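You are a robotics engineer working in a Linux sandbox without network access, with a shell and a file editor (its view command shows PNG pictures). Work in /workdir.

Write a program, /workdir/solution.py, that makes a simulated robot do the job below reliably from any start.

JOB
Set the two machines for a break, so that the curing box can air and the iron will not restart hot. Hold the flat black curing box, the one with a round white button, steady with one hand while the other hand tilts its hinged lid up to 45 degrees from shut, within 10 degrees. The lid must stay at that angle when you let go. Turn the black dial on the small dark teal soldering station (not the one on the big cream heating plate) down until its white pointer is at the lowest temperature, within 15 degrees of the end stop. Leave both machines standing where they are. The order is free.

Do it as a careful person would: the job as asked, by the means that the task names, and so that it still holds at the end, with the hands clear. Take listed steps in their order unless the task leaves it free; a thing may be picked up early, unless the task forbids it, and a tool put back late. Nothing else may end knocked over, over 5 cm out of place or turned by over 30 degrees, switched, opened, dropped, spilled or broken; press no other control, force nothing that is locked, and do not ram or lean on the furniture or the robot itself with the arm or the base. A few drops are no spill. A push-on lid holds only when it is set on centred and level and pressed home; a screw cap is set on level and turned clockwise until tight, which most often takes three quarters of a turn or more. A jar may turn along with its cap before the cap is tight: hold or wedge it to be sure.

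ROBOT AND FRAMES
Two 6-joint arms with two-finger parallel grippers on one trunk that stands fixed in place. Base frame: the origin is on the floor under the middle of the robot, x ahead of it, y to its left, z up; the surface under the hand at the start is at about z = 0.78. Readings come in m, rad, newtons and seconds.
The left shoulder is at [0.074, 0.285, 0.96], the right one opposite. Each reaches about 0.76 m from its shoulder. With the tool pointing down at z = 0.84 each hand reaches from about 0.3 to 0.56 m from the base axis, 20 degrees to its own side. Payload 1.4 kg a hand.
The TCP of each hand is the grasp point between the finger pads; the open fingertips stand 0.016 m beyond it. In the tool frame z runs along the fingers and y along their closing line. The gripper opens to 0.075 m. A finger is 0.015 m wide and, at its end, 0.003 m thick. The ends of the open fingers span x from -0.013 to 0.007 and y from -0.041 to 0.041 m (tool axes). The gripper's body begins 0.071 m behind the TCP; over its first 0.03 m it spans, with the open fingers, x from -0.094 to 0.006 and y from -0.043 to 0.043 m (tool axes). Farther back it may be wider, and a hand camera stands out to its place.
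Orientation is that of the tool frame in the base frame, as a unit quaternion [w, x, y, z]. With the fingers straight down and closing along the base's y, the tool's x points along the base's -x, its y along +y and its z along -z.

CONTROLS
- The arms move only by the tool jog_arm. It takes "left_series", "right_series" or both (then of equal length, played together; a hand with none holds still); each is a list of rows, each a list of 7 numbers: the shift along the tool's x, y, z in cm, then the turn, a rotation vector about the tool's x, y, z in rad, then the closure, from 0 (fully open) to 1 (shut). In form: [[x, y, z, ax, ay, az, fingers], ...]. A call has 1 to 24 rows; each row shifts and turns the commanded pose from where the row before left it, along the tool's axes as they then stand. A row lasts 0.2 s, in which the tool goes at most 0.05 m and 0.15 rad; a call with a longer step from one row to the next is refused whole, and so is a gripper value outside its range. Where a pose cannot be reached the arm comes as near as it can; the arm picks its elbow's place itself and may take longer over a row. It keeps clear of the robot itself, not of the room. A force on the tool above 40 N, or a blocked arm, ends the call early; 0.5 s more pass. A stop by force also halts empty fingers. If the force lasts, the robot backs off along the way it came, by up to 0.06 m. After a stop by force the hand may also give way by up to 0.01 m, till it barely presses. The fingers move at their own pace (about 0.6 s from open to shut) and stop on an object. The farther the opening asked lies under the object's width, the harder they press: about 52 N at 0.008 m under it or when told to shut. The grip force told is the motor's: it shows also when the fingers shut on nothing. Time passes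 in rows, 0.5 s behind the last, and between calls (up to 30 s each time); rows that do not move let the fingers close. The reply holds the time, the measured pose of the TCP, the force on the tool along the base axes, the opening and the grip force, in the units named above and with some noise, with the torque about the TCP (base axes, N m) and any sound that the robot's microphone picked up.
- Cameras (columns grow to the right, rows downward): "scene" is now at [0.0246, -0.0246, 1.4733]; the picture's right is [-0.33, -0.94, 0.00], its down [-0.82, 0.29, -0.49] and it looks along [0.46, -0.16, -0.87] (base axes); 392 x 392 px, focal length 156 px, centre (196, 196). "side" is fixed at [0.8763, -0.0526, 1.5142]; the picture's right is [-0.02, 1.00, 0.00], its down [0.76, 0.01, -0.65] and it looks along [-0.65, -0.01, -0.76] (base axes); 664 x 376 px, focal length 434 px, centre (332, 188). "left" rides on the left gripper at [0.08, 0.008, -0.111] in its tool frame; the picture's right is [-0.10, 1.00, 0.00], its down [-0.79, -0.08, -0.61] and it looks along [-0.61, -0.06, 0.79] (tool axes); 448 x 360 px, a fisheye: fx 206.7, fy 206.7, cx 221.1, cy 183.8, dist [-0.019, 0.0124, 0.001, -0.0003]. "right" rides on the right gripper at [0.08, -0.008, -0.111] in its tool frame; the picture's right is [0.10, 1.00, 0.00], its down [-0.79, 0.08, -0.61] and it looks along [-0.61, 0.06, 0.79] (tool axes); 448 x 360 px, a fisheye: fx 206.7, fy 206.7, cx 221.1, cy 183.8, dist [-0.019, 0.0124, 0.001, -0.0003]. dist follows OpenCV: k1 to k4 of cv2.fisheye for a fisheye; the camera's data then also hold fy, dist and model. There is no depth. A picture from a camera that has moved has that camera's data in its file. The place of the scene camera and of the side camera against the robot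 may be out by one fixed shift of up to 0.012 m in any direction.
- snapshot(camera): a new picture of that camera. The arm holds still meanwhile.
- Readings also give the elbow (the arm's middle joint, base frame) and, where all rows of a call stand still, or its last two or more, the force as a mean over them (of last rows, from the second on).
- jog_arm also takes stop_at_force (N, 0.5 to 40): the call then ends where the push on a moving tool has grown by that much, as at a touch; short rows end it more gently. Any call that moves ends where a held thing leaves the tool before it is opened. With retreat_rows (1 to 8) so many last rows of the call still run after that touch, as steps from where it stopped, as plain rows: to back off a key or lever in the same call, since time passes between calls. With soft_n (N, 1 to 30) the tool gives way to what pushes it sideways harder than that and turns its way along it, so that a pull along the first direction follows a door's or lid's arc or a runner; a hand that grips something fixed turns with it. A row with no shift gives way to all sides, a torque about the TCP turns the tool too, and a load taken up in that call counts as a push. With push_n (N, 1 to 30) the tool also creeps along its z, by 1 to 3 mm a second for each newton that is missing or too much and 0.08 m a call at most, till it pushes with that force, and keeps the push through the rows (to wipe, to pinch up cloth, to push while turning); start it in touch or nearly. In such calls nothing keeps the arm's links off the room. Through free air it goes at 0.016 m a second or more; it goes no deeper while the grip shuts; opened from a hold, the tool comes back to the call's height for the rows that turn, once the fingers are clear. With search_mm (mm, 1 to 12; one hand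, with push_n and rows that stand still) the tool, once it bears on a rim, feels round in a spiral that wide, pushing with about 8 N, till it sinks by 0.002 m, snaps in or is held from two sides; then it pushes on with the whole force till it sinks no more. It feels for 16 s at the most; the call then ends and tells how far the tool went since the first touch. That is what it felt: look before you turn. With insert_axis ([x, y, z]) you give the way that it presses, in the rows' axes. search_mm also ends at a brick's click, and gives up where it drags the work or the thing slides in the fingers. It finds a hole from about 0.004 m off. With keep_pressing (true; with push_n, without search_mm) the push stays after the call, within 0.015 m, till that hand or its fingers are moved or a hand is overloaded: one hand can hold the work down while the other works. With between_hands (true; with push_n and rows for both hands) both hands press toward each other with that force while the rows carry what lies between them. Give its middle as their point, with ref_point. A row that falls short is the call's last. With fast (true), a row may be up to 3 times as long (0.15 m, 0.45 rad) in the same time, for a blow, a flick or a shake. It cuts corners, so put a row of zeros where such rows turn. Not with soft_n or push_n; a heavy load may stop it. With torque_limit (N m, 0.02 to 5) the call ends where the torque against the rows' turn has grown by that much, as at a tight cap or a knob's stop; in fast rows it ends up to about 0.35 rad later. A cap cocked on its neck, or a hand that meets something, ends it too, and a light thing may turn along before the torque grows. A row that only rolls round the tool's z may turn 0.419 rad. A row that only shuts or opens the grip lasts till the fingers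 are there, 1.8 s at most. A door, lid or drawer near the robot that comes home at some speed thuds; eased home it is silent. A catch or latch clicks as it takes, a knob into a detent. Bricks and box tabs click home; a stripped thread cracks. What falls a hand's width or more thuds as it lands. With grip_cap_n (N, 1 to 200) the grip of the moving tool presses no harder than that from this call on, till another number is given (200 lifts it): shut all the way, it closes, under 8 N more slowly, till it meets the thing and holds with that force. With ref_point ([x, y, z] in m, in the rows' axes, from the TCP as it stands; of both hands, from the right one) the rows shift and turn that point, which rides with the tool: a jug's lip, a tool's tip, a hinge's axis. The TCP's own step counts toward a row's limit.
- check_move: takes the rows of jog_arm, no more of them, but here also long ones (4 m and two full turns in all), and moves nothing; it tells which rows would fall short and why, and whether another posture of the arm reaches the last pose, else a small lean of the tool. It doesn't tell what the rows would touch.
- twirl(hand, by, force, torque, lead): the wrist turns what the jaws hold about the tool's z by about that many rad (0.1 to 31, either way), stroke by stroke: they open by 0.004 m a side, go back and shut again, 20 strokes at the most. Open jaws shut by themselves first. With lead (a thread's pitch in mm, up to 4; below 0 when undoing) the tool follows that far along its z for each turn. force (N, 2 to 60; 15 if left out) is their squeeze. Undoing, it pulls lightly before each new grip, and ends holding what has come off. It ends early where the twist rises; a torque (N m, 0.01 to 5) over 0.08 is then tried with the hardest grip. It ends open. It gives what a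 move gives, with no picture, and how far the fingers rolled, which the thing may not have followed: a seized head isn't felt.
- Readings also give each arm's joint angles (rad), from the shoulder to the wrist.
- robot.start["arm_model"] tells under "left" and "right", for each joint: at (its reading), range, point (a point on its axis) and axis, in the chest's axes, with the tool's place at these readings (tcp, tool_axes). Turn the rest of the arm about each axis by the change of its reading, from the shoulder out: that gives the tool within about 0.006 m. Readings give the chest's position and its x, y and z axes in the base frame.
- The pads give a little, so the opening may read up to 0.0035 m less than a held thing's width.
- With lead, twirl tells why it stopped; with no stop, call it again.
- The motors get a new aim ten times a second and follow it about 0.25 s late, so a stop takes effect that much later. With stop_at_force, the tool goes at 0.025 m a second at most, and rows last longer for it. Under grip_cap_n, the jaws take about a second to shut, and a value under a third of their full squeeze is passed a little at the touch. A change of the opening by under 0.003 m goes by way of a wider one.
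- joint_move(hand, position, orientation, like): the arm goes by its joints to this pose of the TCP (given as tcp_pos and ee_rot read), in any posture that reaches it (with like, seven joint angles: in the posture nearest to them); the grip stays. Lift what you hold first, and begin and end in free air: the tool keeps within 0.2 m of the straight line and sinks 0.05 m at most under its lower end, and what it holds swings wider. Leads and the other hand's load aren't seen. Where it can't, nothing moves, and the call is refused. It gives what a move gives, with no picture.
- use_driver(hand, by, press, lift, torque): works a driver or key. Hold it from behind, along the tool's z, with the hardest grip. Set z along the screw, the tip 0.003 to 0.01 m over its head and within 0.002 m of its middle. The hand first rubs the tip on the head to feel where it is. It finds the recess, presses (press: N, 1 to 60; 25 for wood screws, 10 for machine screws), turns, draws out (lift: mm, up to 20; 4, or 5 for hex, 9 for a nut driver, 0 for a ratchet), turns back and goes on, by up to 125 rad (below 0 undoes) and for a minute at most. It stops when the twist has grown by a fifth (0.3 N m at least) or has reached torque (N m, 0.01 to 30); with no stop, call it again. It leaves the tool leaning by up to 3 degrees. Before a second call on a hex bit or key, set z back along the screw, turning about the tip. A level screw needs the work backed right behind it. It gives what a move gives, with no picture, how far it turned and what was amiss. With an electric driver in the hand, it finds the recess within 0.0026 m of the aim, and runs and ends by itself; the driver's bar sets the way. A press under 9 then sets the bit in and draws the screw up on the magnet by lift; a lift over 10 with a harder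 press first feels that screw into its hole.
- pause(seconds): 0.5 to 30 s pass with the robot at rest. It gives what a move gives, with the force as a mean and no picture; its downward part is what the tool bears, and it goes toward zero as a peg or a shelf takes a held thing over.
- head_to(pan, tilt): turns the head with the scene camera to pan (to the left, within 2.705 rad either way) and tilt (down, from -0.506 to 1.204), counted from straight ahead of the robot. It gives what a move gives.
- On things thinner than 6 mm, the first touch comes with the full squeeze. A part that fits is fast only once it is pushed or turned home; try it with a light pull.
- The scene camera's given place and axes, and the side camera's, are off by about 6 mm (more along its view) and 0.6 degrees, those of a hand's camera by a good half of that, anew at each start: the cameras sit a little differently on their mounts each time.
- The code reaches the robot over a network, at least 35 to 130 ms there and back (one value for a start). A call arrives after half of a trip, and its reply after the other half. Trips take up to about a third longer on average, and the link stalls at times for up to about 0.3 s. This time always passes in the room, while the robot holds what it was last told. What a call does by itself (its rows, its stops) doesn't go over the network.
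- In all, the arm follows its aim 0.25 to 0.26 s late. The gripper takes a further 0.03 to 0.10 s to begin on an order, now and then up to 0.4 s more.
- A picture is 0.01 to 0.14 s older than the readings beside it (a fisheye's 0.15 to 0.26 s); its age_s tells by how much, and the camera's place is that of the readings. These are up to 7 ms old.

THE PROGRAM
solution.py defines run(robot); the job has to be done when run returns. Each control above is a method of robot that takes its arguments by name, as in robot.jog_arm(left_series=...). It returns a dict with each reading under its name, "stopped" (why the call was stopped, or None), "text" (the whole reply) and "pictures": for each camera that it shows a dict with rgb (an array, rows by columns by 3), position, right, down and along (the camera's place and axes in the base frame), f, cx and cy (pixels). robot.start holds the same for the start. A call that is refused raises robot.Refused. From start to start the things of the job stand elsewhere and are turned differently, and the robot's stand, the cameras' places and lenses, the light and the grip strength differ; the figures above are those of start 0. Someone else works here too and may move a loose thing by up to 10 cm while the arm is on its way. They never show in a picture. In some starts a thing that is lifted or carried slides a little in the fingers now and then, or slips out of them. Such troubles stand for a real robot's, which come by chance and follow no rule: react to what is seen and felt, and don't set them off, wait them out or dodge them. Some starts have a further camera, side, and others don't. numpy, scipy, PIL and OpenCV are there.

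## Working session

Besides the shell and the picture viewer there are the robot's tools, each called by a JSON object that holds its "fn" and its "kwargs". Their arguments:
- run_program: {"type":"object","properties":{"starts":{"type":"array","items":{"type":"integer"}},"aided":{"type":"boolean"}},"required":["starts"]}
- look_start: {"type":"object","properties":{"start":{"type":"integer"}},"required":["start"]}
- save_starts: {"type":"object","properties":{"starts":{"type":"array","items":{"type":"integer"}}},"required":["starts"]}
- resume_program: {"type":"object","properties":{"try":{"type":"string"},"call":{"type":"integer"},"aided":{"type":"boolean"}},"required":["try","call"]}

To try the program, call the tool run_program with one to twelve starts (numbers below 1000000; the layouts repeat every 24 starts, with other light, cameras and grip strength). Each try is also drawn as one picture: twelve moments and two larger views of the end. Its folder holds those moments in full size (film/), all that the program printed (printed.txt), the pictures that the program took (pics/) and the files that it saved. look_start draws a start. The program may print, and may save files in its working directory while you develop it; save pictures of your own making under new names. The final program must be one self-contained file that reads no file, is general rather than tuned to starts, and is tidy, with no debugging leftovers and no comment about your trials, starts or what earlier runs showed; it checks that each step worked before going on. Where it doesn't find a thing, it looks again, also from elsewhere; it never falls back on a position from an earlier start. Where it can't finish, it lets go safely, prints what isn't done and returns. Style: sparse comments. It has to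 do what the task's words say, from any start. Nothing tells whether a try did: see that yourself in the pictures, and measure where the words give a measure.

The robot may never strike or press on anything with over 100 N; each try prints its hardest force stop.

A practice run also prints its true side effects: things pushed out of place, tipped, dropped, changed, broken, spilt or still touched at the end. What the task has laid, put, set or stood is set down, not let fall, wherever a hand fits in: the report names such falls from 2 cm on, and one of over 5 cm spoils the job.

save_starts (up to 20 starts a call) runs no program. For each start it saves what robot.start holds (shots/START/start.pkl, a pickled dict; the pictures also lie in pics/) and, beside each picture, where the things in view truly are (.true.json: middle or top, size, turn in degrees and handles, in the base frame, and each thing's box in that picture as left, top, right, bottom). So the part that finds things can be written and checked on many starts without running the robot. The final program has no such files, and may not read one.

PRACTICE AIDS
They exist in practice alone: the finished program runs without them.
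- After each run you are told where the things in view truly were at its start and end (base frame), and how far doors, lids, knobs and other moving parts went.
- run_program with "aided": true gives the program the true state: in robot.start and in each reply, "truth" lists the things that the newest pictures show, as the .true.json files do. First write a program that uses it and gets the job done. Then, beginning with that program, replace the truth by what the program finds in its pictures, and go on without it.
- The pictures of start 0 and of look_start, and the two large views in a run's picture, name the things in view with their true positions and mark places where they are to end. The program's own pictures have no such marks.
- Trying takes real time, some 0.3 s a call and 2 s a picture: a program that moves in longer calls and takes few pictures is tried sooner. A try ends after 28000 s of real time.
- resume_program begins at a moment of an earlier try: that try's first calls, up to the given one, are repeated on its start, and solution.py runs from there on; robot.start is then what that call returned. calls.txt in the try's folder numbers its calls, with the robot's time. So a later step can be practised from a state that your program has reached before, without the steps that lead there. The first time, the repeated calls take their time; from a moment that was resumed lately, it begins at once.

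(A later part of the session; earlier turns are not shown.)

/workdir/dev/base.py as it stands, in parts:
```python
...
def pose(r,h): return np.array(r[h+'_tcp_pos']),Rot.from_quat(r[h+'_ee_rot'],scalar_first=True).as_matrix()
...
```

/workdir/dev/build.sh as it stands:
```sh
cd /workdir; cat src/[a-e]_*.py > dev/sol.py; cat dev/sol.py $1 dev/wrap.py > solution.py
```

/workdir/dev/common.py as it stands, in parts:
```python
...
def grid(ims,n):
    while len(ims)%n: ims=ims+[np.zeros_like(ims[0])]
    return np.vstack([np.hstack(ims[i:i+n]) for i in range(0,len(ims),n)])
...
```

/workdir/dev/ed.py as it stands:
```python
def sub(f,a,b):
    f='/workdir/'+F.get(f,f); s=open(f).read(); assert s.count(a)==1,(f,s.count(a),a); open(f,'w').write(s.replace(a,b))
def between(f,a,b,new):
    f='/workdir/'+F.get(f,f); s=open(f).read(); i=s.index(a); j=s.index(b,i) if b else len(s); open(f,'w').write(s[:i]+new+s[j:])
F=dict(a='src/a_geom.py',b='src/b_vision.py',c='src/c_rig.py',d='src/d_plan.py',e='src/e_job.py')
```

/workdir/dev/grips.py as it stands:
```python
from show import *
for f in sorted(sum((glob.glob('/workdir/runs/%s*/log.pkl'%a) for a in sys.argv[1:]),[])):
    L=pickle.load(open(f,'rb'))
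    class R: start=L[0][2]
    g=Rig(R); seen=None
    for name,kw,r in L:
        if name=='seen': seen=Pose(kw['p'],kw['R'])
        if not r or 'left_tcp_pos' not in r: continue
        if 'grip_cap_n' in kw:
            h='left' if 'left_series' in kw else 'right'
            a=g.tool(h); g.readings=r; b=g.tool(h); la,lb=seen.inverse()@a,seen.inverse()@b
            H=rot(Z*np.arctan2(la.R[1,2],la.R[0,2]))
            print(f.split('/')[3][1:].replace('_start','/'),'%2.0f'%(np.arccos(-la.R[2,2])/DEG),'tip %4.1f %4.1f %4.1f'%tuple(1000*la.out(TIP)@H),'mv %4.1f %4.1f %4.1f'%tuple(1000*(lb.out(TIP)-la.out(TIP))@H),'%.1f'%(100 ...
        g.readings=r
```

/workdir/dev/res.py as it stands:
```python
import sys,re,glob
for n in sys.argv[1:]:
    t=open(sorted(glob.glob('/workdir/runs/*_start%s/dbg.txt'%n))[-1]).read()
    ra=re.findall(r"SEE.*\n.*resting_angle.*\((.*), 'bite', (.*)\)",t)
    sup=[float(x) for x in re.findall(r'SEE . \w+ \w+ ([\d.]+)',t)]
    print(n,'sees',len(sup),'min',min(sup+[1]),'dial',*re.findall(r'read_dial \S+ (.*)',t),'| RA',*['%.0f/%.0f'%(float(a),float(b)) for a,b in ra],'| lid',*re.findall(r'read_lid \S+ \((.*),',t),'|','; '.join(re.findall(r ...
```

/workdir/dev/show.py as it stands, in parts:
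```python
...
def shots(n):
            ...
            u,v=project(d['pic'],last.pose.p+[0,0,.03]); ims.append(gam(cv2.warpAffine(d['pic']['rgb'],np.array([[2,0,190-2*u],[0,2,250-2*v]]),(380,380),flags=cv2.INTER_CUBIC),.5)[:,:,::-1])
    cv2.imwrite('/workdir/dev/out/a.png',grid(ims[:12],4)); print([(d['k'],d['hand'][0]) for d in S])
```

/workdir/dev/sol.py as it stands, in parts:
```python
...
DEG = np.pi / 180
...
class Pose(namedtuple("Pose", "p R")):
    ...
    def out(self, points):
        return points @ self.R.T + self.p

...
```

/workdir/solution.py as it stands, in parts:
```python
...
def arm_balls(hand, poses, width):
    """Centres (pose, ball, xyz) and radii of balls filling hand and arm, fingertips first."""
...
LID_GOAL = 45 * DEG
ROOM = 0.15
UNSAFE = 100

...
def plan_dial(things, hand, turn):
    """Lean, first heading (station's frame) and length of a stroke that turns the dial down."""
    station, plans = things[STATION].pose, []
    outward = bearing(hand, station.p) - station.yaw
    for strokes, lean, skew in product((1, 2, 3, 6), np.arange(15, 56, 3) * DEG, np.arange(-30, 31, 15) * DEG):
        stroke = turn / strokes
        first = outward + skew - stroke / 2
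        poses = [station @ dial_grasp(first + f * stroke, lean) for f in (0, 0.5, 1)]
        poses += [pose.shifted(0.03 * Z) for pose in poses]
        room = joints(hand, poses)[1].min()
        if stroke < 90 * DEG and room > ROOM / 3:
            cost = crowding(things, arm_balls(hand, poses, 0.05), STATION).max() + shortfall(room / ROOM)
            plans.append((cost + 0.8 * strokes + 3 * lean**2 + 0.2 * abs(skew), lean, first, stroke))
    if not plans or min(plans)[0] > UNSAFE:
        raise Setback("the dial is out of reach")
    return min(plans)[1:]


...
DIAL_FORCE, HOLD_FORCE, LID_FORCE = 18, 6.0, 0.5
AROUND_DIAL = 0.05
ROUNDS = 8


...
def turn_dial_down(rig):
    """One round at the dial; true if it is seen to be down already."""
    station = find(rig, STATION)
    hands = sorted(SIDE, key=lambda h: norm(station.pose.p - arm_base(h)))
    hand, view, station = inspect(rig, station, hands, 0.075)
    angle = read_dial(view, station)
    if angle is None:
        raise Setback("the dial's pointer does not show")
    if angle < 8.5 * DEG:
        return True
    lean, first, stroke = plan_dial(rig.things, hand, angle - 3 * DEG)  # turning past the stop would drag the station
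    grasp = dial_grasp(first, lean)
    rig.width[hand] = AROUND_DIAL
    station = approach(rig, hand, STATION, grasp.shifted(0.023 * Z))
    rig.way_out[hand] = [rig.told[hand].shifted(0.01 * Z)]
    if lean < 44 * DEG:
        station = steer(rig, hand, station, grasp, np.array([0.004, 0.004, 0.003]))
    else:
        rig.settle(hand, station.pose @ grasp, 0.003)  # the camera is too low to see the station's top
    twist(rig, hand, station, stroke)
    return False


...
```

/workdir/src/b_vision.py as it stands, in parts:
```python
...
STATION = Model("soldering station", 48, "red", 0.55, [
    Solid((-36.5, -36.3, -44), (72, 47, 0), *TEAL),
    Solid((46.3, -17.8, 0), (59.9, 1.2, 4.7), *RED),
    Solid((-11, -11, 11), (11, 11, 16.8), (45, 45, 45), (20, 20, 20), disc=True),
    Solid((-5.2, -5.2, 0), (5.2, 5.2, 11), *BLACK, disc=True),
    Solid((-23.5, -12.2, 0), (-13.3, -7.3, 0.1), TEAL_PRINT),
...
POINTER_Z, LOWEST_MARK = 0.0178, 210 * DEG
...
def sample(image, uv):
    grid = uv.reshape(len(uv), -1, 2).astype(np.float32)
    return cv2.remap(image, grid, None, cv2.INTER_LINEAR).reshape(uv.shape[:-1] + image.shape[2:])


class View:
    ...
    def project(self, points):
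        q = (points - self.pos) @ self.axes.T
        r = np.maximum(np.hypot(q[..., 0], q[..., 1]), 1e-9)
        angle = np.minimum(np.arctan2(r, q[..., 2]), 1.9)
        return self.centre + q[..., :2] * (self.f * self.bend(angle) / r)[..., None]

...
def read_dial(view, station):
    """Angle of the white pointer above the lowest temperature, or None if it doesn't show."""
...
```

{"fn": "run_program", "kwargs": {"starts": [56,58,60,63], "aided": true}}

```text
start 56: the program ran to its end; ended at 152 s after 116 calls; force stops 0; side effects: none; picture: runs/024_start56/film.png
truly, at the start (base frame, m): UV curing box middle [0.544, -0.07, 0.799], turned -98.0 degrees; curing box lid middle [0.545, -0.052, 0.819], turned to -0.0 degrees (shut 0.0, open 100.0); temperature dial middle [0.614, 0.083, 0.839], turned to 70.0 degrees (shut 0.0, open 240.0); heating plate dial middle [0.355, -0.365, 0.836], turned to 0.0 degrees (shut 0.0, open 240.0); soldering iron middle [0.321, 0.153, 0.795], turned -101.0 degrees; small black phone middle [0.361, 0.037, 0.784], turned -86.0 degrees; wide rubber offcut middle [0.39, 0.096, 0.785], turned 0.0 degrees; heating plate switch middle [0.357, -0.432, 0.827], turned to -12.0 degrees (shut -12.0, open 12.0); flat file middle [0.412, 0.098, 0.789], turned -83.0 degrees; tin heat shield middle [0.392, 0.173, 0.788], turned -90.0 degrees; tweezers arm middle [0.411, 0.173, 0.793], turned to -0.0 degrees (shut 0.0, open 5.0); curved tweezers middle [0.413, 0.182, 0.792], turned -55.0 degrees; red precision screwdriver middle [0.448, 0.093, 0.793], turned -97.0 degrees; screen heating plate middle [0.45, -0.39, 0.806], turned -90.0 degrees; red soldering pad middle [0.372, 0.22, 0.785], turned -92.0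 degrees; small lithium cell middle [0.441, 0.169, 0.79], turned -140.0 degrees
truly, at the end (base frame, m): UV curing box middle [0.546, -0.07, 0.799], turned -101.0 degrees; curing box lid middle [0.563, -0.055, 0.853], turned to 46.1 degrees (shut 0.0, open 100.0); temperature dial middle [0.614, 0.083, 0.839], turned to 4.3 degrees (shut 0.0, open 240.0); heating plate dial middle [0.355, -0.365, 0.836], turned to 0.0 degrees (shut 0.0, open 240.0); blue phone mainboard middle [0.325, 0.27, 0.79], turned -73.0 degrees; red soldering pad middle [0.372, 0.22, 0.785], turned -92.0 degrees; tweezers arm middle [0.411, 0.173, 0.793], turned to -0.0 degrees (shut 0.0, open 5.0); tin heat shield middle [0.392, 0.173, 0.788], turned -90.0 degrees; silicone work mat middle [0.415, 0.234, 0.784], turned -92.0 degrees; curved tweezers middle [0.413, 0.182, 0.792], turned -55.0 degrees; soldering iron middle [0.321, 0.153, 0.795], turned -101.0 degrees; white earbud middle [0.47, 0.269, 0.791], turned -102.0 degrees; scorched rubber block middle [0.409, 0.345, 0.787], turned 0.0 degrees; glue crumb middle [0.416, 0.158, 0.789], turned -90.0 degrees; opened neckband module middle [0.478, 0.216, 0.791], turned -57.0 degrees; small lithium cell middle [0.441, 0.169, 0.79], turned -140.0 degrees
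truly, parts that move: curing box lid turns from 0 (shut) to 100 (open) degrees: -0 at the start, -0 to 46.2 on the way, 46.1 at the end; temperature dial turns from 0 (shut) to 240 (open) degrees: 70 at the start, 4.3 to 70 on the way, 4.3 at the end; heating plate dial turns from 0 (shut) to 240 (open) degrees: 0 at the start, 0 to 0 on the way, 0 at the end; heating plate switch turns from -12 (shut) to 12 (open) degrees: -12 at the start, -12 to -12 on the way, -12 at the end; tweezers arm turns from 0 (shut) to 5 (open) degrees: -0 at the start, -0 to -0 on the way, -0 at the end; curing box button slides from 0 (shut) to 2 (open) mm: -0 at the start, -0 to -0 on the way, -0 at the end; soldering station switch turns from -12 (shut) to 12 (open) degrees: -12 at the start, -12 to -12 on the way, -12 at the end; right mat lid turns from 0 (shut) to 130 (open) degrees: -0 at the start, -0 to -0 on the way, -0 at the end

start 58: the program ran to its end; ended at 152 s after 118 calls; force stops 0; side effects: none; picture: runs/024_start58/film.png
truly, at the start (base frame, m): UV curing box middle [0.403, -0.094, 0.795], turned -53.0 degrees; curing box lid middle [0.392, -0.081, 0.815], turned to -0.0 degrees (shut 0.0, open 100.0); temperature dial middle [0.614, 0.083, 0.839], turned to 70.0 degrees (shut 0.0, open 240.0); heating plate dial middle [0.355, -0.365, 0.836], turned to 0.0 degrees (shut 0.0, open 240.0); soldering iron middle [0.321, 0.153, 0.795], turned -101.0 degrees; small black phone middle [0.361, 0.037, 0.784], turned -86.0 degrees; curing box button middle [0.427, -0.155, 0.811], slid to -0.0 (shut 0.0, open 0.002); wide rubber offcut middle [0.39, 0.096, 0.785], turned 0.0 degrees; flat file middle [0.412, 0.098, 0.789], turned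 -83.0 degrees; heating plate switch middle [0.357, -0.432, 0.827], turned to -12.0 degrees (shut -12.0, open 12.0); tin heat shield middle [0.392, 0.173, 0.788], turned -90.0 degrees; tweezers arm middle [0.411, 0.173, 0.793], turned to -0.0 degrees (shut 0.0, open 5.0); red precision screwdriver middle [0.448, 0.093, 0.793], turned -97.0 degrees; curved tweezers middle [0.413, 0.182, 0.792], turned -55.0 degrees; screen heating plate middle [0.45, -0.39, 0.806], turned -90.0 degrees; paper warranty label middle [0.464, 0.024, 0.783], its own corners [[0.446, 0.036, 0.784], [0.464, 0.001, 0.78], [0.482, 0.011, 0.781], [0.463, 0.046, 0.784]], 100% lying open
truly, at the end (base frame, m): UV curing box middle [0.403, -0.094, 0.795], turned -53.0 degrees; curing box lid middle [0.402, -0.073, 0.847], turned to 43.0 degrees (shut 0.0, open 100.0); temperature dial middle [0.614, 0.083, 0.839], turned to 0.6 degrees (shut 0.0, open 240.0); heating plate dial middle [0.355, -0.365, 0.836], turned to 0.0 degrees (shut 0.0, open 240.0); blue phone mainboard middle [0.325, 0.27, 0.79], turned -73.0 degrees; red soldering pad middle [0.372, 0.22, 0.785], turned -92.0 degrees; curing box button middle [0.427, -0.155, 0.811], slid to -0.0 (shut 0.0, open 0.002); silicone work mat middle [0.415, 0.234, 0.784], turned -92.0 degrees; tweezers arm middle [0.411, 0.173, 0.793], turned to -0.0 degrees (shut 0.0, open 5.0); tin heat shield middle [0.392, 0.173, 0.788], turned -90.0 degrees; curved tweezers middle [0.413, 0.182, 0.792], turned -55.0 degrees; scorched rubber block middle [0.409, 0.345, 0.787], turned 0.0 degrees; soldering iron middle [0.321, 0.153, 0.795], turned -101.0 degrees; white earbud middle [0.47, 0.269, 0.791], turned -102.0 degrees; opened neckband module middle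 [0.478, 0.216, 0.791], turned -57.0 degrees; small lithium cell middle [0.441, 0.169, 0.79], turned -140.0 degrees
truly, parts that move: curing box lid turns from 0 (shut) to 100 (open) degrees: -0 at the start, -0 to 43.1 on the way, 43 at the end; temperature dial turns from 0 (shut) to 240 (open) degrees: 70 at the start, 0.6 to 70 on the way, 0.6 at the end; heating plate dial turns from 0 (shut) to 240 (open) degrees: 0 at the start, 0 to 0 on the way, 0 at the end; curing box button slides from 0 (shut) to 2 (open) mm: -0 at the start, -0 to -0 on the way, -0 at the end; heating plate switch turns from -12 (shut) to 12 (open) degrees: -12 at the start, -12 to -12 on the way, -12 at the end; tweezers arm turns from 0 (shut) to 5 (open) degrees: -0 at the start, -0 to -0 on the way, -0 at the end; soldering station switch turns from -12 (shut) to 12 (open) degrees: -12 at the start, -12 to -12 on the way, -12 at the end; right mat lid turns from 0 (shut) to 130 (open) degrees: -0 at the start, -0 to -0 on the way, -0 at the end

start 60: the program ran to its end; ended at 171 s after 129 calls; force stops 0; side effects: none; picture: runs/024_start60/film.png
truly, at the start (base frame, m): UV curing box middle [0.544, -0.123, 0.799], turned -93.0 degrees; curing box lid middle [0.544, -0.105, 0.819], turned to -0.0 degrees (shut 0.0, open 100.0); temperature dial middle [0.614, 0.034, 0.839], turned to 70.0 degrees (shut 0.0, open 240.0); soldering iron middle [0.321, 0.103, 0.795], turned -101.0 degrees; small black phone middle [0.361, -0.013, 0.784], turned -86.0 degrees; wide rubber offcut middle [0.39, 0.046, 0.785], turned 0.0 degrees; heating plate dial middle [0.355, -0.415, 0.836], turned to 0.0 degrees (shut 0.0, open 240.0); flat file middle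 [0.412, 0.048, 0.789], turned -83.0 degrees; tin heat shield middle [0.392, 0.123, 0.788], turned -90.0 degrees; tweezers arm middle [0.411, 0.123, 0.793], turned to -0.0 degrees (shut 0.0, open 5.0); curved tweezers middle [0.413, 0.132, 0.792], turned -55.0 degrees; red soldering pad middle [0.372, 0.17, 0.785], turned -92.0 degrees; curing box button middle [0.523, -0.185, 0.815], slid to -0.0 (shut 0.0, open 0.002); red precision screwdriver middle [0.448, 0.043, 0.793], turned -97.0 degrees; blue phone mainboard middle [0.325, 0.22, 0.79], turned -73.0 degrees; small lithium cell middle [0.441, 0.119, 0.79], turned -140.0 degrees
truly, at the end (base frame, m): UV curing box middle [0.544, -0.123, 0.799], turned -92.0 degrees; curing box lid middle [0.557, -0.106, 0.852], turned to 45.1 degrees (shut 0.0, open 100.0); temperature dial middle [0.614, 0.034, 0.839], turned to 6.8 degrees (shut 0.0, open 240.0); blue phone mainboard middle [0.325, 0.22, 0.79], turned -73.0 degrees; heating plate dial middle [0.355, -0.415, 0.836], turned to 0.0 degrees (shut 0.0, open 240.0); scorched rubber block middle [0.409, 0.295, 0.787], turned 0.0 degrees; red soldering pad middle [0.372, 0.17, 0.785], turned -92.0 degrees; long rubber block middle [0.417, 0.325, 0.787], turned 0.0 degrees; silicone work mat middle [0.414, 0.184, 0.784], turned -92.0 degrees; white earbud middle [0.47, 0.219, 0.791], turned -102.0 degrees; tweezers arm middle [0.411, 0.123, 0.793], turned to -0.0 degrees (shut 0.0, open 5.0); charging board middle [0.353, 0.364, 0.781], turned -28.0 degrees; tin heat shield middle [0.392, 0.123, 0.788], turned -90.0 degrees; curved tweezers middle [0.413, 0.132, 0.792], turned -55.0 degrees; curing box button middle [0.524, -0.186, 0.815], slid to -0.0 (shut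 0.0, open 0.002); opened neckband module middle [0.478, 0.166, 0.791], turned -57.0 degrees
truly, parts that move: curing box lid turns from 0 (shut) to 100 (open) degrees: -0 at the start, -0 to 45.2 on the way, 45.1 at the end; temperature dial turns from 0 (shut) to 240 (open) degrees: 70 at the start, 6.8 to 70 on the way, 6.8 at the end; heating plate dial turns from 0 (shut) to 240 (open) degrees: 0 at the start, 0 to 0 on the way, 0 at the end; tweezers arm turns from 0 (shut) to 5 (open) degrees: -0 at the start, -0 to -0 on the way, -0 at the end; curing box button slides from 0 (shut) to 2 (open) mm: -0 at the start, -0 to -0 on the way, -0 at the end; soldering station switch turns from -12 (shut) to 12 (open) degrees: -12 at the start, -12 to -12 on the way, -12 at the end; middle mat lid turns from 0 (shut) to 130 (open) degrees: -0 at the start, -0 to -0 on the way, -0 at the end; right mat lid turns from 0 (shut) to 130 (open) degrees: -0 at the start, -0 to -0 on the way, -0 at the end

start 63: the program ran to its end; ended at 162 s after 128 calls; force stops 0; side effects: none; picture: runs/024_start63/film.png
truly, at the start (base frame, m): UV curing box middle [0.363, -0.148, 0.795], turned -21.0 degrees; curing box lid middle [0.346, -0.143, 0.815], turned to -0.0 degrees (shut 0.0, open 100.0); temperature dial middle [0.564, 0.033, 0.839], turned to 70.0 degrees (shut 0.0, open 240.0); heating plate dial middle [0.305, -0.415, 0.836], turned to 0.0 degrees (shut 0.0, open 240.0); small black phone middle [0.311, -0.013, 0.784], turned -86.0 degrees; soldering iron middle [0.271, 0.103, 0.795], turned -101.0 degrees; wide rubber offcut middle [0.34, 0.046, 0.785], turned 0.0 degrees; flat file middle [0.362, 0.048, 0.789], turned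 -83.0 degrees; curing box button middle [0.415, -0.187, 0.811], slid to -0.0 (shut 0.0, open 0.002); red precision screwdriver middle [0.398, 0.043, 0.793], turned -97.0 degrees; tin heat shield middle [0.342, 0.123, 0.788], turned -90.0 degrees; tweezers arm middle [0.361, 0.123, 0.793], turned to -0.0 degrees (shut 0.0, open 5.0); curved tweezers middle [0.363, 0.132, 0.792], turned -55.0 degrees; paper warranty label middle [0.414, -0.026, 0.783], its own corners [[0.395, -0.014, 0.784], [0.414, -0.049, 0.78], [0.432, -0.039, 0.781], [0.413, -0.004, 0.784]], 100% lying open; small lithium cell middle [0.391, 0.119, 0.79], turned -140.0 degrees; heating plate switch middle [0.307, -0.482, 0.827], turned to -12.0 degrees (shut -12.0, open 12.0)
truly, at the end (base frame, m): UV curing box middle [0.363, -0.148, 0.795], turned -21.0 degrees; curing box lid middle [0.351, -0.13, 0.848], turned to 45.0 degrees (shut 0.0, open 100.0); temperature dial middle [0.565, 0.033, 0.839], turned to 5.3 degrees (shut 0.0, open 240.0); curing box button middle [0.415, -0.187, 0.811], slid to -0.0 (shut 0.0, open 0.002); scorched rubber block middle [0.359, 0.295, 0.787], turned 0.0 degrees; white earbud middle [0.42, 0.219, 0.791], turned -102.0 degrees; long rubber block middle [0.367, 0.325, 0.787], turned 0.0 degrees; blue phone mainboard middle [0.275, 0.22, 0.79], turned -73.0 degrees; heating plate dial middle [0.305, -0.415, 0.836], turned to 0.0 degrees (shut 0.0, open 240.0); silicone work mat middle [0.364, 0.184, 0.784], turned -92.0 degrees; plastic pry stick middle [0.427, 0.193, 0.79], turned -28.0 degrees; fan rotor middle [0.535, -0.28, 0.847], turned to -0.0 degrees (shut 0.0, open 360.0); red soldering pad middle [0.322, 0.17, 0.785], turned -92.0 degrees; opened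 neckband module middle [0.428, 0.166, 0.791], turned -57.0 degrees; large shield can middle [0.455, 0.259, 0.784], turned -75.0 degrees; square lithium cell middle [0.453, 0.218, 0.785], turned -70.0 degrees
truly, parts that move: curing box lid turns from 0 (shut) to 100 (open) degrees: -0 at the start, -0 to 45.1 on the way, 45 at the end; temperature dial turns from 0 (shut) to 240 (open) degrees: 70 at the start, 5.3 to 70 on the way, 5.3 at the end; heating plate dial turns from 0 (shut) to 240 (open) degrees: 0 at the start, 0 to 0 on the way, 0 at the end; curing box button slides from 0 (shut) to 2 (open) mm: -0 at the start, -0 to -0 on the way, -0 at the end; tweezers arm turns from 0 (shut) to 5 (open) degrees: -0 at the start, -0 to -0 on the way, -0 at the end; heating plate switch turns from -12 (shut) to 12 (open) degrees: -12 at the start, -12 to -12 on the way, -12 at the end; left mat lid turns from 0 (shut) to 130 (open) degrees: -0 at the start, -0 to -0 on the way, -0 at the end; fan rotor turns from 0 (shut) to 360 (open) degrees: -0 at the start, -0 to -0 on the way, -0 at the end
```

```bash
cd /workdir/dev && python res.py 56 58 60 63; python grips.py 024; cat > dial2.py <<'E'
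from show import *
END={48:6.2,49:2.5,56:4.3,58:.6,60:6.8,63:5.3}
R=[];ims=[]
for n in [28,29,30,31,32,33,50,34,38,39,74,40,41,42,43,44,46,47,53,65,48,49,52,54,55,56,57,58,60,62,63]:
    S=[d for d in shots(n) if d['seen'] and d['seen'].model is STATION and d['width']>.07]
    for d in S:
        t=END.get(n,0) if d is S[-1] else 70; a=read_dial(d['view'],d['seen'])
        R.append((n,d['k'],t,np.nan if a is None else a/DEG-t,d))
e=np.array([r[3] for r in R]);T=np.array([r[2] for r in R])
for m in T==70,T<70: print(np.isnan(e[m]).sum(),np.nanmean(e[m]).round(1),np.nanstd(e[m]).round(1),np.nanmin(e[m]).round(),np.nanmax(e[m]).round())
pickle.dump([(r[0],r[1],r[2],r[4]['view'],tuple(r[4]['seen'].pose)) for r in R],open('out/dials.pkl','wb'))
for n,k,t,err,d in sorted(R,key=lambda r:-np.nan_to_num(abs(r[3]),nan=99))[:8]:
    g=np.mgrid[-.016:.016:160j,.016:-.016:160j].T; P=np.concatenate([g,np.full((160,160,1),POINTER_Z)],-1)
    im=sample(d['pic']['rgb'],d['view'].project(d['seen'].pose.out(P))); im=np.clip(330*(im/255.)**.6,0,255).astype(np.uint8)[:,:,::-1].copy()
    cv2.circle(im,(80,80),55,(0,255,0),1); cv2.putText(im,'%d t%.0f e%.0f'%(n,t,err),(2,12),0,.45,(0,0,255)); ims.append(im)
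cv2.imwrite('out/a.png',grid(ims,8))
E
python dial2.py
```

```text
56 sees 19 min 0.56 dial 72.0 8.0 | RA -6/11 10/10 31/13 41/14 45/13 | lid 1.6 46.5 | 
58 sees 19 min 0.57 dial 74.0 3.0 | RA -6/9 17/11 34/11 41/11 45/11 | lid -1.3 45.4 | 
60 sees 18 min 0.55 dial None 67.0 3.0 | RA -6/10 11/10 31/12 44/14 | lid 2.7 45.1 | the dial's pointer does not show
63 sees 23 min 0.49 dial 68.0 6.0 | RA -6/11 13/13 34/12 40/15 44/16 | lid -1.2 43.6 | 
24/56 39 tip  2.8 -0.6  9.4 mv  0.2 -0.1  1.2 23.0 15.8 
24/58 42 tip  5.2  0.9  7.9 mv -0.3 -0.7 -1.2 23.8 14.9 
24/60 41 tip  5.7 -1.0  9.8 mv -0.3 -0.8 -2.0 23.3 13.7 
24/63 33 tip  4.5 -0.0  6.9 mv -1.2 -0.3 -2.2 23.5 16.0 
1 2.5 3.8 -5.0 13.0
0 0.7 3.9 -7.0 8.0
```

View /workdir/dev/out/a.png

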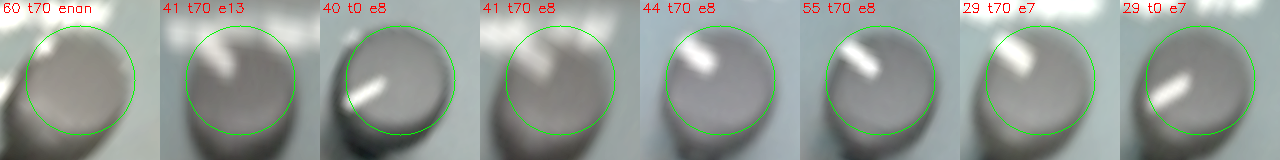

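```bash
cd /workdir/dev && python - <<'E'
from ed import *
sub('e','angle - 3 * DEG)  # turning','angle - 2 * DEG)  # turning')
sub('e','''AROUND_DIAL = 0.05
''','')
sub('d','''ROOM = 0.15
''','''AROUND_DIAL = 0.05
ROOM = 0.15
''')
sub('d','arm_balls(hand, poses, 0.05)','arm_balls(hand, poses, AROUND_DIAL)')
E
bash build.sh; cd /workdir; cat src/[a-e]_*.py > solution.py; cp solution.py dev/keep/v025.py; python - <<'E'
import ast,re
s=open('/workdir/solution.py').read(); t=ast.parse(s)
names={n.name for n in ast.walk(t) if isinstance(n,(ast.FunctionDef,ast.ClassDef))}|{x.id for n in t.body if isinstance(n,ast.Assign) for g in n.targets for x in ast.walk(g) if isinstance(x,ast.Name)}|{a.asname or a.name for n in t.body if isinstance(n,(ast.Import,ast.ImportFrom)) for a in n.names}
print('unused',[n for n in names if len(re.findall(r'\b%s\b'%n,s))<2]); print('lines',s.count('\n'),'longest',max(map(len,s.split('\n'))))
print(re.findall(r'.*(?:open\(|print\(|truth|pickle|dbg).*',s)); print([l.split('#',1)[1].strip(' -') for l in s.split('\n') if '#' in l])
E
```

```text
unused ['__matmul__']
lines 1297 longest 120
['            print(f"Not done: {step}, because {reason}.")']
["the arms' build", 'Balls (x, y, z, radius in mm, tool axes) that fill a shut finger and the rest of the hand.', 'models of the machines', "The origin is the dial's foot; at angle 0 the pointer is at the lowest temperature.", "The bench with its clutter, and the robot's crossbeam and mast (base frame).", 'seeing', "A hand camera's place, and the outline of an open finger as that camera sees it (tool axes).", 'the robot', 'looking around', "Heading (toward the hand's own side), lean and distance from the shoulder.", 'planning', 'Points on the surface of the shut fingers, from their ends back (tool axes).',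 'the job', 'turning past the stop would drag the station', "the camera is too low to see the station's top"]
```

{"fn": "run_program", "kwargs": {"starts": [64,66,67,68,69,70,71,72,73,75,76,77]}}

```text
start 64: the program ran to its end; ended at 176 s after 136 calls; force stops 0; side effects: none; picture: runs/025_start64/film.png
truly, at the start (base frame, m): UV curing box middle [0.491, -0.019, 0.799], turned -104.0 degrees; curing box lid middle [0.494, -0.001, 0.819], turned to -0.0 degrees (shut 0.0, open 100.0); temperature dial middle [0.564, 0.133, 0.839], turned to 70.0 degrees (shut 0.0, open 240.0); charging board middle [0.303, 0.464, 0.781], turned -28.0 degrees; heating plate dial middle [0.305, -0.315, 0.836], turned to 0.0 degrees (shut 0.0, open 240.0); scorched rubber block middle [0.359, 0.395, 0.787], turned 0.0 degrees; long rubber block middle [0.367, 0.425, 0.787], turned 0.0 degrees; white supply lead middle [0.351, 0.58, 0.844]; blue phone mainboard middle [0.275, 0.32, 0.79], turned -73.0 degrees; tan supply lead middle [0.365, 0.578, 0.845]; loudspeaker module middle [0.346, 0.496, 0.785], turned -28.0 degrees; copper heat spreader middle [0.338, 0.507, 0.78], turned -12.0 degrees; beige supply lead middle [0.359, 0.588, 0.84]; red supply lead middle [0.338, 0.59, 0.832]; phone back cover middle [0.348, 0.519, 0.784], turned -121.0 degrees; red soldering pad middle [0.322, 0.27, 0.785], turned -92.0 degrees
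truly, at the end (base frame, m): UV curing box middle [0.491, -0.018, 0.799], turned -103.0 degrees; curing box lid middle [0.509, -0.004, 0.853], turned to 46.5 degrees (shut 0.0, open 100.0); temperature dial middle [0.563, 0.134, 0.839], turned to -0.0 degrees (shut 0.0, open 240.0); heating plate dial middle [0.305, -0.315, 0.836], turned to 0.0 degrees (shut 0.0, open 240.0); tweezers arm middle [0.362, 0.223, 0.793], turned to -0.0 degrees (shut 0.0, open 5.0); curved tweezers middle [0.363, 0.232, 0.792], turned -55.0 degrees; key flex strip middle [0.358, 0.253, 0.788], turned -42.0 degrees; tin heat shield middle [0.342, 0.223, 0.788], turned -90.0 degrees; small lithium cell middle [0.391, 0.219, 0.79], turned -140.0 degrees; opened neckband module middle [0.428, 0.266, 0.791], turned -57.0 degrees; red soldering pad middle [0.322, 0.27, 0.785], turned -92.0 degrees; silicone work mat middle [0.365, 0.284, 0.784], turned -92.0 degrees; heating plate switch middle [0.308, -0.382, 0.827], turned to -12.0 degrees (shut -12.0, open 12.0); screen heating plate middle [0.4, -0.34, 0.806], turned -90.0 degrees; white earbud middle [0.42, 0.319, 0.791], turned -102.0 degrees; charging port middle [0.414, 0.202, 0.785], turned -124.0 degrees
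truly, parts that move: curing box lid turns from 0 (shut) to 100 (open) degrees: -0 at the start, -0 to 46.6 on the way, 46.5 at the end; temperature dial turns from 0 (shut) to 240 (open) degrees: 70 at the start, -0 to 70 on the way, -0 at the end; heating plate dial turns from 0 (shut) to 240 (open) degrees: 0 at the start, 0 to 0 on the way, 0 at the end; fan rotor turns from 0 (shut) to 360 (open) degrees: -0 at the start, -0 to -0 on the way, -0 at the end; tweezers arm turns from 0 (shut) to 5 (open) degrees: -0 at the start, -0 to -0 on the way, -0 at the end; right mat lid turns from 0 (shut) to 130 (open) degrees: -0 at the start, -0 to -0 on the way, -0 at the end; middle mat lid turns from 0 (shut) to 130 (open) degrees: -0 at the start, -0 to -0 on the way, -0 at the end; curing box button slides from 0 (shut) to 2 (open) mm: -0 at the start, -0 to -0 on the way, -0 at the end

start 66: the program ran to its end; ended at 149 s after 111 calls; force stops 0; side effects: none; picture: runs/025_start66/film.png
truly, at the start (base frame, m): UV curing box middle [0.46, -0.039, 0.799], turned -8.0 degrees; curing box lid middle [0.442, -0.037, 0.819], turned to -0.0 degrees (shut 0.0, open 100.0); temperature dial middle [0.564, 0.133, 0.839], turned to 70.0 degrees (shut 0.0, open 240.0); heating plate dial middle [0.305, -0.315, 0.836], turned to 0.0 degrees (shut 0.0, open 240.0); small black phone middle [0.311, 0.087, 0.784], turned -86.0 degrees; soldering iron middle [0.271, 0.203, 0.795], turned -101.0 degrees; wide rubber offcut middle [0.34, 0.146, 0.785], turned 0.0 degrees; flat file middle [0.362, 0.148, 0.789], turned -83.0 degrees; red precision screwdriver middle [0.398, 0.143, 0.793], turned -97.0 degrees; tin heat shield middle [0.342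, 0.223, 0.788], turned -90.0 degrees; tweezers arm middle [0.362, 0.223, 0.793], turned to -0.0 degrees (shut 0.0, open 5.0); paper warranty label middle [0.41, 0.073, 0.783], its own corners [[0.392, 0.085, 0.783], [0.412, 0.051, 0.78], [0.429, 0.061, 0.782], [0.409, 0.095, 0.784]], 100% lying open; curved tweezers middle [0.363, 0.232, 0.792], turned -55.0 degrees; heating plate switch middle [0.308, -0.382, 0.827], turned to -12.0 degrees (shut -12.0, open 12.0); small lithium cell middle [0.391, 0.219, 0.79], turned -140.0 degrees; spare part pack middle [0.431, 0.095, 0.782], turned 0.0 degrees
truly, at the end (base frame, m): UV curing box middle [0.46, -0.038, 0.799], turned -8.0 degrees; curing box lid middle [0.444, -0.023, 0.852], turned to 44.4 degrees (shut 0.0, open 100.0); temperature dial middle [0.564, 0.133, 0.839], turned to 1.5 degrees (shut 0.0, open 240.0); heating plate dial middle [0.305, -0.315, 0.836], turned to 0.0 degrees (shut 0.0, open 240.0); tweezers arm middle [0.362, 0.223, 0.793], turned to -0.0 degrees (shut 0.0, open 5.0); curved tweezers middle [0.363, 0.232, 0.792], turned -55.0 degrees; tin heat shield middle [0.342, 0.223, 0.788], turned -90.0 degrees; screen heating plate middle [0.4, -0.34, 0.806], turned -90.0 degrees; small lithium cell middle [0.391, 0.219, 0.79], turned -140.0 degrees; heating plate switch middle [0.308, -0.382, 0.827], turned to -12.0 degrees (shut -12.0, open 12.0); opened neckband module middle [0.428, 0.266, 0.791], turned -57.0 degrees; red soldering pad middle [0.322, 0.27, 0.785], turned -92.0 degrees; silicone work mat middle [0.365, 0.284, 0.784], turned -92.0 degrees; plastic pry stick middle [0.427, 0.293, 0.79], turned -28.0 degrees; white earbud middle [0.42, 0.319, 0.791], turned -102.0 degrees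; charging port middle [0.414, 0.202, 0.785], turned -124.0 degrees
truly, parts that move: curing box lid turns from 0 (shut) to 100 (open) degrees: -0 at the start, -0 to 44.5 on the way, 44.4 at the end; temperature dial turns from 0 (shut) to 240 (open) degrees: 70 at the start, 1.5 to 70 on the way, 1.5 at the end; heating plate dial turns from 0 (shut) to 240 (open) degrees: 0 at the start, 0 to 0 on the way, 0 at the end; tweezers arm turns from 0 (shut) to 5 (open) degrees: -0 at the start, -0 to -0 on the way, -0 at the end; heating plate switch turns from -12 (shut) to 12 (open) degrees: -12 at the start, -12 to -12 on the way, -12 at the end; fan rotor turns from 0 (shut) to 360 (open) degrees: -0 at the start, -0 to -0 on the way, -0 at the end; right mat lid turns from 0 (shut) to 130 (open) degrees: -0 at the start, -0 to -0 on the way, -0 at the end; middle mat lid turns from 0 (shut) to 130 (open) degrees: -0 at the start, -0 to -0 on the way, -0 at the end

start 67: the program ran to its end; ended at 162 s after 119 calls; force stops 0; side effects: none; picture: runs/025_start67/film.png
truly, at the start (base frame, m): UV curing box middle [0.41, -0.122, 0.795], turned -42.0 degrees; curing box lid middle [0.397, -0.111, 0.815], turned to -0.0 degrees (shut 0.0, open 100.0); temperature dial middle [0.614, 0.083, 0.839], turned to 70.0 degrees (shut 0.0, open 240.0); soldering iron middle [0.321, 0.153, 0.795], turned -101.0 degrees; small black phone middle [0.361, 0.037, 0.784], turned -86.0 degrees; heating plate dial middle [0.355, -0.365, 0.836], turned to 0.0 degrees (shut 0.0, open 240.0); wide rubber offcut middle [0.39, 0.096, 0.785], turned 0.0 degrees; flat file middle [0.412, 0.098, 0.789], turned -83.0 degrees; curing box button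 middle [0.445, -0.178, 0.811], slid to -0.0 (shut 0.0, open 0.002); tin heat shield middle [0.392, 0.173, 0.788], turned -90.0 degrees; tweezers arm middle [0.411, 0.173, 0.793], turned to -0.0 degrees (shut 0.0, open 5.0); red precision screwdriver middle [0.448, 0.093, 0.793], turned -97.0 degrees; curved tweezers middle [0.413, 0.182, 0.792], turned -55.0 degrees; heating plate switch middle [0.357, -0.432, 0.827], turned to -12.0 degrees (shut -12.0, open 12.0); paper warranty label middle [0.464, 0.024, 0.783], its own corners [[0.446, 0.036, 0.784], [0.464, 0.001, 0.78], [0.482, 0.011, 0.781], [0.463, 0.046, 0.784]], 100% lying open; red soldering pad middle [0.372, 0.22, 0.785], turned -92.0 degrees
truly, at the end (base frame, m): UV curing box middle [0.41, -0.122, 0.795], turned -42.0 degrees; curing box lid middle [0.405, -0.102, 0.847], turned to 43.2 degrees (shut 0.0, open 100.0); temperature dial middle [0.614, 0.083, 0.839], turned to 2.0 degrees (shut 0.0, open 240.0); heating plate dial middle [0.355, -0.365, 0.836], turned to 0.0 degrees (shut 0.0, open 240.0); blue phone mainboard middle [0.325, 0.27, 0.79], turned -73.0 degrees; curing box button middle [0.445, -0.178, 0.811], slid to -0.0 (shut 0.0, open 0.002); red soldering pad middle [0.372, 0.22, 0.785], turned -92.0 degrees; tweezers arm middle [0.411, 0.173, 0.793], turned to -0.0 degrees (shut 0.0, open 5.0); tin heat shield middle [0.392, 0.173, 0.788], turned -90.0 degrees; silicone work mat middle [0.415, 0.234, 0.784], turned -92.0 degrees; curved tweezers middle [0.413, 0.182, 0.792], turned -55.0 degrees; soldering iron middle [0.321, 0.153, 0.795], turned -101.0 degrees; white earbud middle [0.47, 0.269, 0.791], turned -102.0 degrees; scorched rubber block middle [0.409, 0.345, 0.787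], turned 0.0 degrees; opened neckband module middle [0.478, 0.216, 0.791], turned -57.0 degrees; small lithium cell middle [0.441, 0.169, 0.79], turned -140.0 degrees
truly, parts that move: curing box lid turns from 0 (shut) to 100 (open) degrees: -0 at the start, -0 to 43.3 on the way, 43.2 at the end; temperature dial turns from 0 (shut) to 240 (open) degrees: 70 at the start, 2 to 70 on the way, 2 at the end; heating plate dial turns from 0 (shut) to 240 (open) degrees: 0 at the start, 0 to 0 on the way, 0 at the end; curing box button slides from 0 (shut) to 2 (open) mm: -0 at the start, -0 to -0 on the way, -0 at the end; tweezers arm turns from 0 (shut) to 5 (open) degrees: -0 at the start, -0 to -0 on the way, -0 at the end; heating plate switch turns from -12 (shut) to 12 (open) degrees: -12 at the start, -12 to -12 on the way, -12 at the end; left mat lid turns from 0 (shut) to 130 (open) degrees: -0 at the start, -0 to -0 on the way, -0 at the end; soldering station switch turns from -12 (shut) to 12 (open) degrees: -12 at the start, -12 to -12 on the way, -12 at the end

start 68: the program ran to its end; ended at 307 s after 195 calls; force stops 0; side effects: none; picture: runs/025_start68/film.png
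truly, at the start (base frame, m): UV curing box middle [0.489, -0.021, 0.799], turned -115.0 degrees; curing box lid middle [0.496, -0.004, 0.819], turned to -0.0 degrees (shut 0.0, open 100.0); temperature dial middle [0.564, 0.133, 0.839], turned to 70.0 degrees (shut 0.0, open 240.0); heating plate dial middle [0.305, -0.315, 0.836], turned to 0.0 degrees (shut 0.0, open 240.0); wide rubber offcut middle [0.34, 0.146, 0.785], turned 0.0 degrees; soldering iron middle [0.271, 0.203, 0.795], turned -101.0 degrees; small black phone middle [0.311, 0.087, 0.784], turned -86.0 degrees; flat file middle [0.362, 0.148, 0.789], turned -83.0 degrees; red precision screwdriver middle [0.398, 0.143, 0.793], turned -97.0 degrees; tweezers arm middle [0.362, 0.223, 0.793], turned to -0.0 degrees (shut 0.0, open 5.0); tin heat shield middle [0.342, 0.223, 0.788], turned -90.0 degrees; curved tweezers middle [0.363, 0.232, 0.792], turned -55.0 degrees; heating plate switch middle [0.308, -0.382, 0.827], turned to -12.0 degrees (shut -12.0, open 12.0); screen heating plate middle [0.4, -0.34, 0.806], turned -90.0 degrees; small lithium cell middle [0.391, 0.219, 0.79], turned -140.0 degrees; paper warranty label middle [0.409, 0.069, 0.781], its own corners [[0.389, 0.079, 0.78], [0.414, 0.048, 0.78], [0.429, 0.06, 0.78], [0.404, 0.091, 0.78]], 100% lying open
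truly, at the end (base frame, m): UV curing box middle [0.489, -0.021, 0.799], turned -115.0 degrees; curing box lid middle [0.508, -0.01, 0.852], turned to 44.3 degrees (shut 0.0, open 100.0); temperature dial middle [0.564, 0.133, 0.839], turned to 1.4 degrees (shut 0.0, open 240.0); heating plate dial middle [0.305, -0.315, 0.836], turned to 0.0 degrees (shut 0.0, open 240.0); tweezers arm middle [0.362, 0.223, 0.793], turned to -0.0 degrees (shut 0.0, open 5.0); curved tweezers middle [0.363, 0.232, 0.792], turned -55.0 degrees; tin heat shield middle [0.342, 0.223, 0.788], turned -90.0 degrees; small lithium cell middle [0.391, 0.219, 0.79], turned -140.0 degrees; red soldering pad middle [0.322, 0.27, 0.785], turned -92.0 degrees; opened neckband module middle [0.428, 0.266, 0.791], turned -57.0 degrees; heating plate switch middle [0.308, -0.382, 0.827], turned to -12.0 degrees (shut -12.0, open 12.0); screen heating plate middle [0.4, -0.34, 0.806], turned -90.0 degrees; silicone work mat middle [0.365, 0.284, 0.784], turned -92.0 degrees; plastic pry stick middle [0.427, 0.293, 0.79], turned -28.0 degrees; white earbud middle [0.42, 0.319, 0.791], turned -102.0 degrees; red precision screwdriver middle [0.398, 0.143, 0.793], turned -97.0 degrees
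truly, parts that move: curing box lid turns from 0 (shut) to 100 (open) degrees: -0 at the start, -0 to 44.4 on the way, 44.3 at the end; temperature dial turns from 0 (shut) to 240 (open) degrees: 70 at the start, 1.4 to 70 on the way, 1.4 at the end; heating plate dial turns from 0 (shut) to 240 (open) degrees: 0 at the start, 0 to 0 on the way, 0 at the end; tweezers arm turns from 0 (shut) to 5 (open) degrees: -0 at the start, -0 to -0 on the way, -0 at the end; heating plate switch turns from -12 (shut) to 12 (open) degrees: -12 at the start, -12 to -12 on the way, -12 at the end; fan rotor turns from 0 (shut) to 360 (open) degrees: -0 at the start, -0 to -0 on the way, 0 at the end; curing box button slides from 0 (shut) to 2 (open) mm: -0 at the start, -0 to -0 on the way, -0 at the end; right mat lid turns from 0 (shut) to 130 (open) degrees: -0 at the start, -0 to -0 on the way, -0 at the end

start 69: the program ran to its end; ended at 146 s after 114 calls; force stops 0; side effects: warranty tag was pushed out of place; picture: runs/025_start69/film.png
truly, at the start (base frame, m): UV curing box middle [0.538, -0.068, 0.799], turned -106.0 degrees; curing box lid middle [0.542, -0.051, 0.819], turned to -0.0 degrees (shut 0.0, open 100.0); temperature dial middle [0.614, 0.083, 0.839], turned to 70.0 degrees (shut 0.0, open 240.0); heating plate dial middle [0.355, -0.365, 0.836], turned to 0.0 degrees (shut 0.0, open 240.0); charging board middle [0.353, 0.414, 0.781], turned -28.0 degrees; white supply lead middle [0.401, 0.53, 0.844]; tan supply lead middle [0.415, 0.528, 0.845]; red supply lead middle [0.388, 0.54, 0.832]; beige supply lead middle [0.409, 0.538, 0.84]; loudspeaker module middle [0.396, 0.446, 0.785], turned -28.0 degrees; long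 rubber block middle [0.417, 0.375, 0.787], turned 0.0 degrees; copper heat spreader middle [0.388, 0.457, 0.78], turned -12.0 degrees; scorched rubber block middle [0.409, 0.345, 0.787], turned 0.0 degrees; blue phone mainboard middle [0.325, 0.27, 0.79], turned -73.0 degrees; phone back cover middle [0.398, 0.469, 0.784], turned -121.0 degrees; heating plate switch middle [0.357, -0.432, 0.827], turned to -12.0 degrees (shut -12.0, open 12.0)
truly, at the end (base frame, m): UV curing box middle [0.538, -0.069, 0.799], turned -106.0 degrees; curing box lid middle [0.555, -0.056, 0.852], turned to 45.6 degrees (shut 0.0, open 100.0); temperature dial middle [0.614, 0.083, 0.839], turned to 1.7 degrees (shut 0.0, open 240.0); heating plate dial middle [0.355, -0.365, 0.836], turned to 0.0 degrees (shut 0.0, open 240.0); blue phone mainboard middle [0.325, 0.27, 0.79], turned -73.0 degrees; red soldering pad middle [0.372, 0.22, 0.785], turned -92.0 degrees; silicone work mat middle [0.415, 0.234, 0.784], turned -92.0 degrees; tweezers arm middle [0.411, 0.173, 0.793], turned to -0.0 degrees (shut 0.0, open 5.0); tin heat shield middle [0.392, 0.173, 0.788], turned -90.0 degrees; curved tweezers middle [0.413, 0.182, 0.792], turned -55.0 degrees; earpiece speaker middle [0.457, 0.256, 0.789], turned -66.0 degrees; scorched rubber block middle [0.409, 0.345, 0.787], turned 0.0 degrees; soldering iron middle [0.321, 0.153, 0.795], turned -101.0 degrees; white earbud middle [0.47, 0.269, 0.791], turned -102.0 degrees; heating plate switch middle [0.357, -0.432, 0.827], turned to -12.0 degrees (shut -12.0, open 12.0); opened neckband module middle [0.478, 0.216, 0.791], turned -57.0 degrees
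truly, parts that move: curing box lid turns from 0 (shut) to 100 (open) degrees: -0 at the start, -0 to 45.7 on the way, 45.6 at the end; temperature dial turns from 0 (shut) to 240 (open) degrees: 70 at the start, 1.7 to 70 on the way, 1.7 at the end; heating plate dial turns from 0 (shut) to 240 (open) degrees: 0 at the start, 0 to 0 on the way, 0 at the end; heating plate switch turns from -12 (shut) to 12 (open) degrees: -12 at the start, -12 to -12 on the way, -12 at the end; curing box button slides from 0 (shut) to 2 (open) mm: -0 at the start, -0 to -0 on the way, -0 at the end; tweezers arm turns from 0 (shut) to 5 (open) degrees: -0 at the start, -0 to -0 on the way, -0 at the end; soldering station switch turns from -12 (shut) to 12 (open) degrees: -12 at the start, -12 to -12 on the way, -12 at the end; middle mat lid turns from 0 (shut) to 130 (open) degrees: -0 at the start, -0 to -0 on the way, -0 at the end

start 70: the program ran to its end; ended at 195 s after 154 calls; force stops 0; side effects: none; picture: runs/025_start70/film.png
truly, at the start (base frame, m): UV curing box middle [0.553, -0.069, 0.799], turned -64.0 degrees; curing box lid middle [0.545, -0.054, 0.819], turned to -0.0 degrees (shut 0.0, open 100.0); temperature dial middle [0.614, 0.083, 0.839], turned to 70.0 degrees (shut 0.0, open 240.0); heating plate dial middle [0.355, -0.365, 0.836], turned to 0.0 degrees (shut 0.0, open 240.0); charging board middle [0.353, 0.414, 0.781], turned -28.0 degrees; white supply lead middle [0.401, 0.53, 0.844]; tan supply lead middle [0.415, 0.528, 0.845]; red supply lead middle [0.388, 0.54, 0.832]; beige supply lead middle [0.409, 0.538, 0.84]; loudspeaker module middle [0.396, 0.446, 0.785], turned -28.0 degrees; copper heat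 spreader middle [0.388, 0.457, 0.78], turned -12.0 degrees; long rubber block middle [0.417, 0.375, 0.787], turned 0.0 degrees; scorched rubber block middle [0.409, 0.345, 0.787], turned 0.0 degrees; blue phone mainboard middle [0.325, 0.27, 0.79], turned -73.0 degrees; phone back cover middle [0.398, 0.469, 0.784], turned -121.0 degrees; earbud case lid middle [0.368, 0.566, 0.823], turned to -0.0 degrees (shut 0.0, open 105.0)
truly, at the end (base frame, m): UV curing box middle [0.554, -0.069, 0.799], turned -64.0 degrees; curing box lid middle [0.558, -0.048, 0.852], turned to 45.1 degrees (shut 0.0, open 100.0); temperature dial middle [0.617, 0.083, 0.839], turned to 3.5 degrees (shut 0.0, open 240.0); heating plate dial middle [0.355, -0.365, 0.836], turned to 0.0 degrees (shut 0.0, open 240.0); blue phone mainboard middle [0.325, 0.27, 0.79], turned -73.0 degrees; red soldering pad middle [0.372, 0.22, 0.785], turned -92.0 degrees; key flex strip middle [0.408, 0.203, 0.788], turned -42.0 degrees; tweezers arm middle [0.411, 0.173, 0.793], turned to -0.0 degrees (shut 0.0, open 5.0); silicone work mat middle [0.415, 0.234, 0.784], turned -92.0 degrees; tin heat shield middle [0.392, 0.173, 0.788], turned -90.0 degrees; curved tweezers middle [0.413, 0.182, 0.792], turned -55.0 degrees; earpiece speaker middle [0.457, 0.256, 0.789], turned -66.0 degrees; soldering iron middle [0.321, 0.153, 0.795], turned -101.0 degrees; white earbud middle [0.47, 0.269, 0.791], turned -102.0 degrees; scorched rubber block middle [0.409, 0.345, 0.787], turned 0.0 degrees; opened neckband module middle [0.478, 0.216, 0.791], turned -57.0 degrees
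truly, parts that move: curing box lid turns from 0 (shut) to 100 (open) degrees: -0 at the start, -0 to 45.2 on the way, 45.1 at the end; temperature dial turns from 0 (shut) to 240 (open) degrees: 70 at the start, 3.5 to 74.2 on the way, 3.5 at the end; heating plate dial turns from 0 (shut) to 240 (open) degrees: 0 at the start, 0 to 0 on the way, 0 at the end; earbud case lid turns from 0 (shut) to 105 (open) degrees: -0 at the start, -0 to -0 on the way, -0 at the end; tweezers arm turns from 0 (shut) to 5 (open) degrees: -0 at the start, -0 to -0 on the way, -0 at the end; soldering station switch turns from -12 (shut) to 12 (open) degrees: -12 at the start, -12 to -12 on the way, -12 at the end; right mat lid turns from 0 (shut) to 130 (open) degrees: -0 at the start, -0 to -0 on the way, -0 at the end; middle mat lid turns from 0 (shut) to 130 (open) degrees: -0 at the start, -0 to -0 on the way, -0 at the end

start 71: the program ran to its end; ended at 151 s after 117 calls; force stops 0; side effects: none; picture: runs/025_start71/film.png
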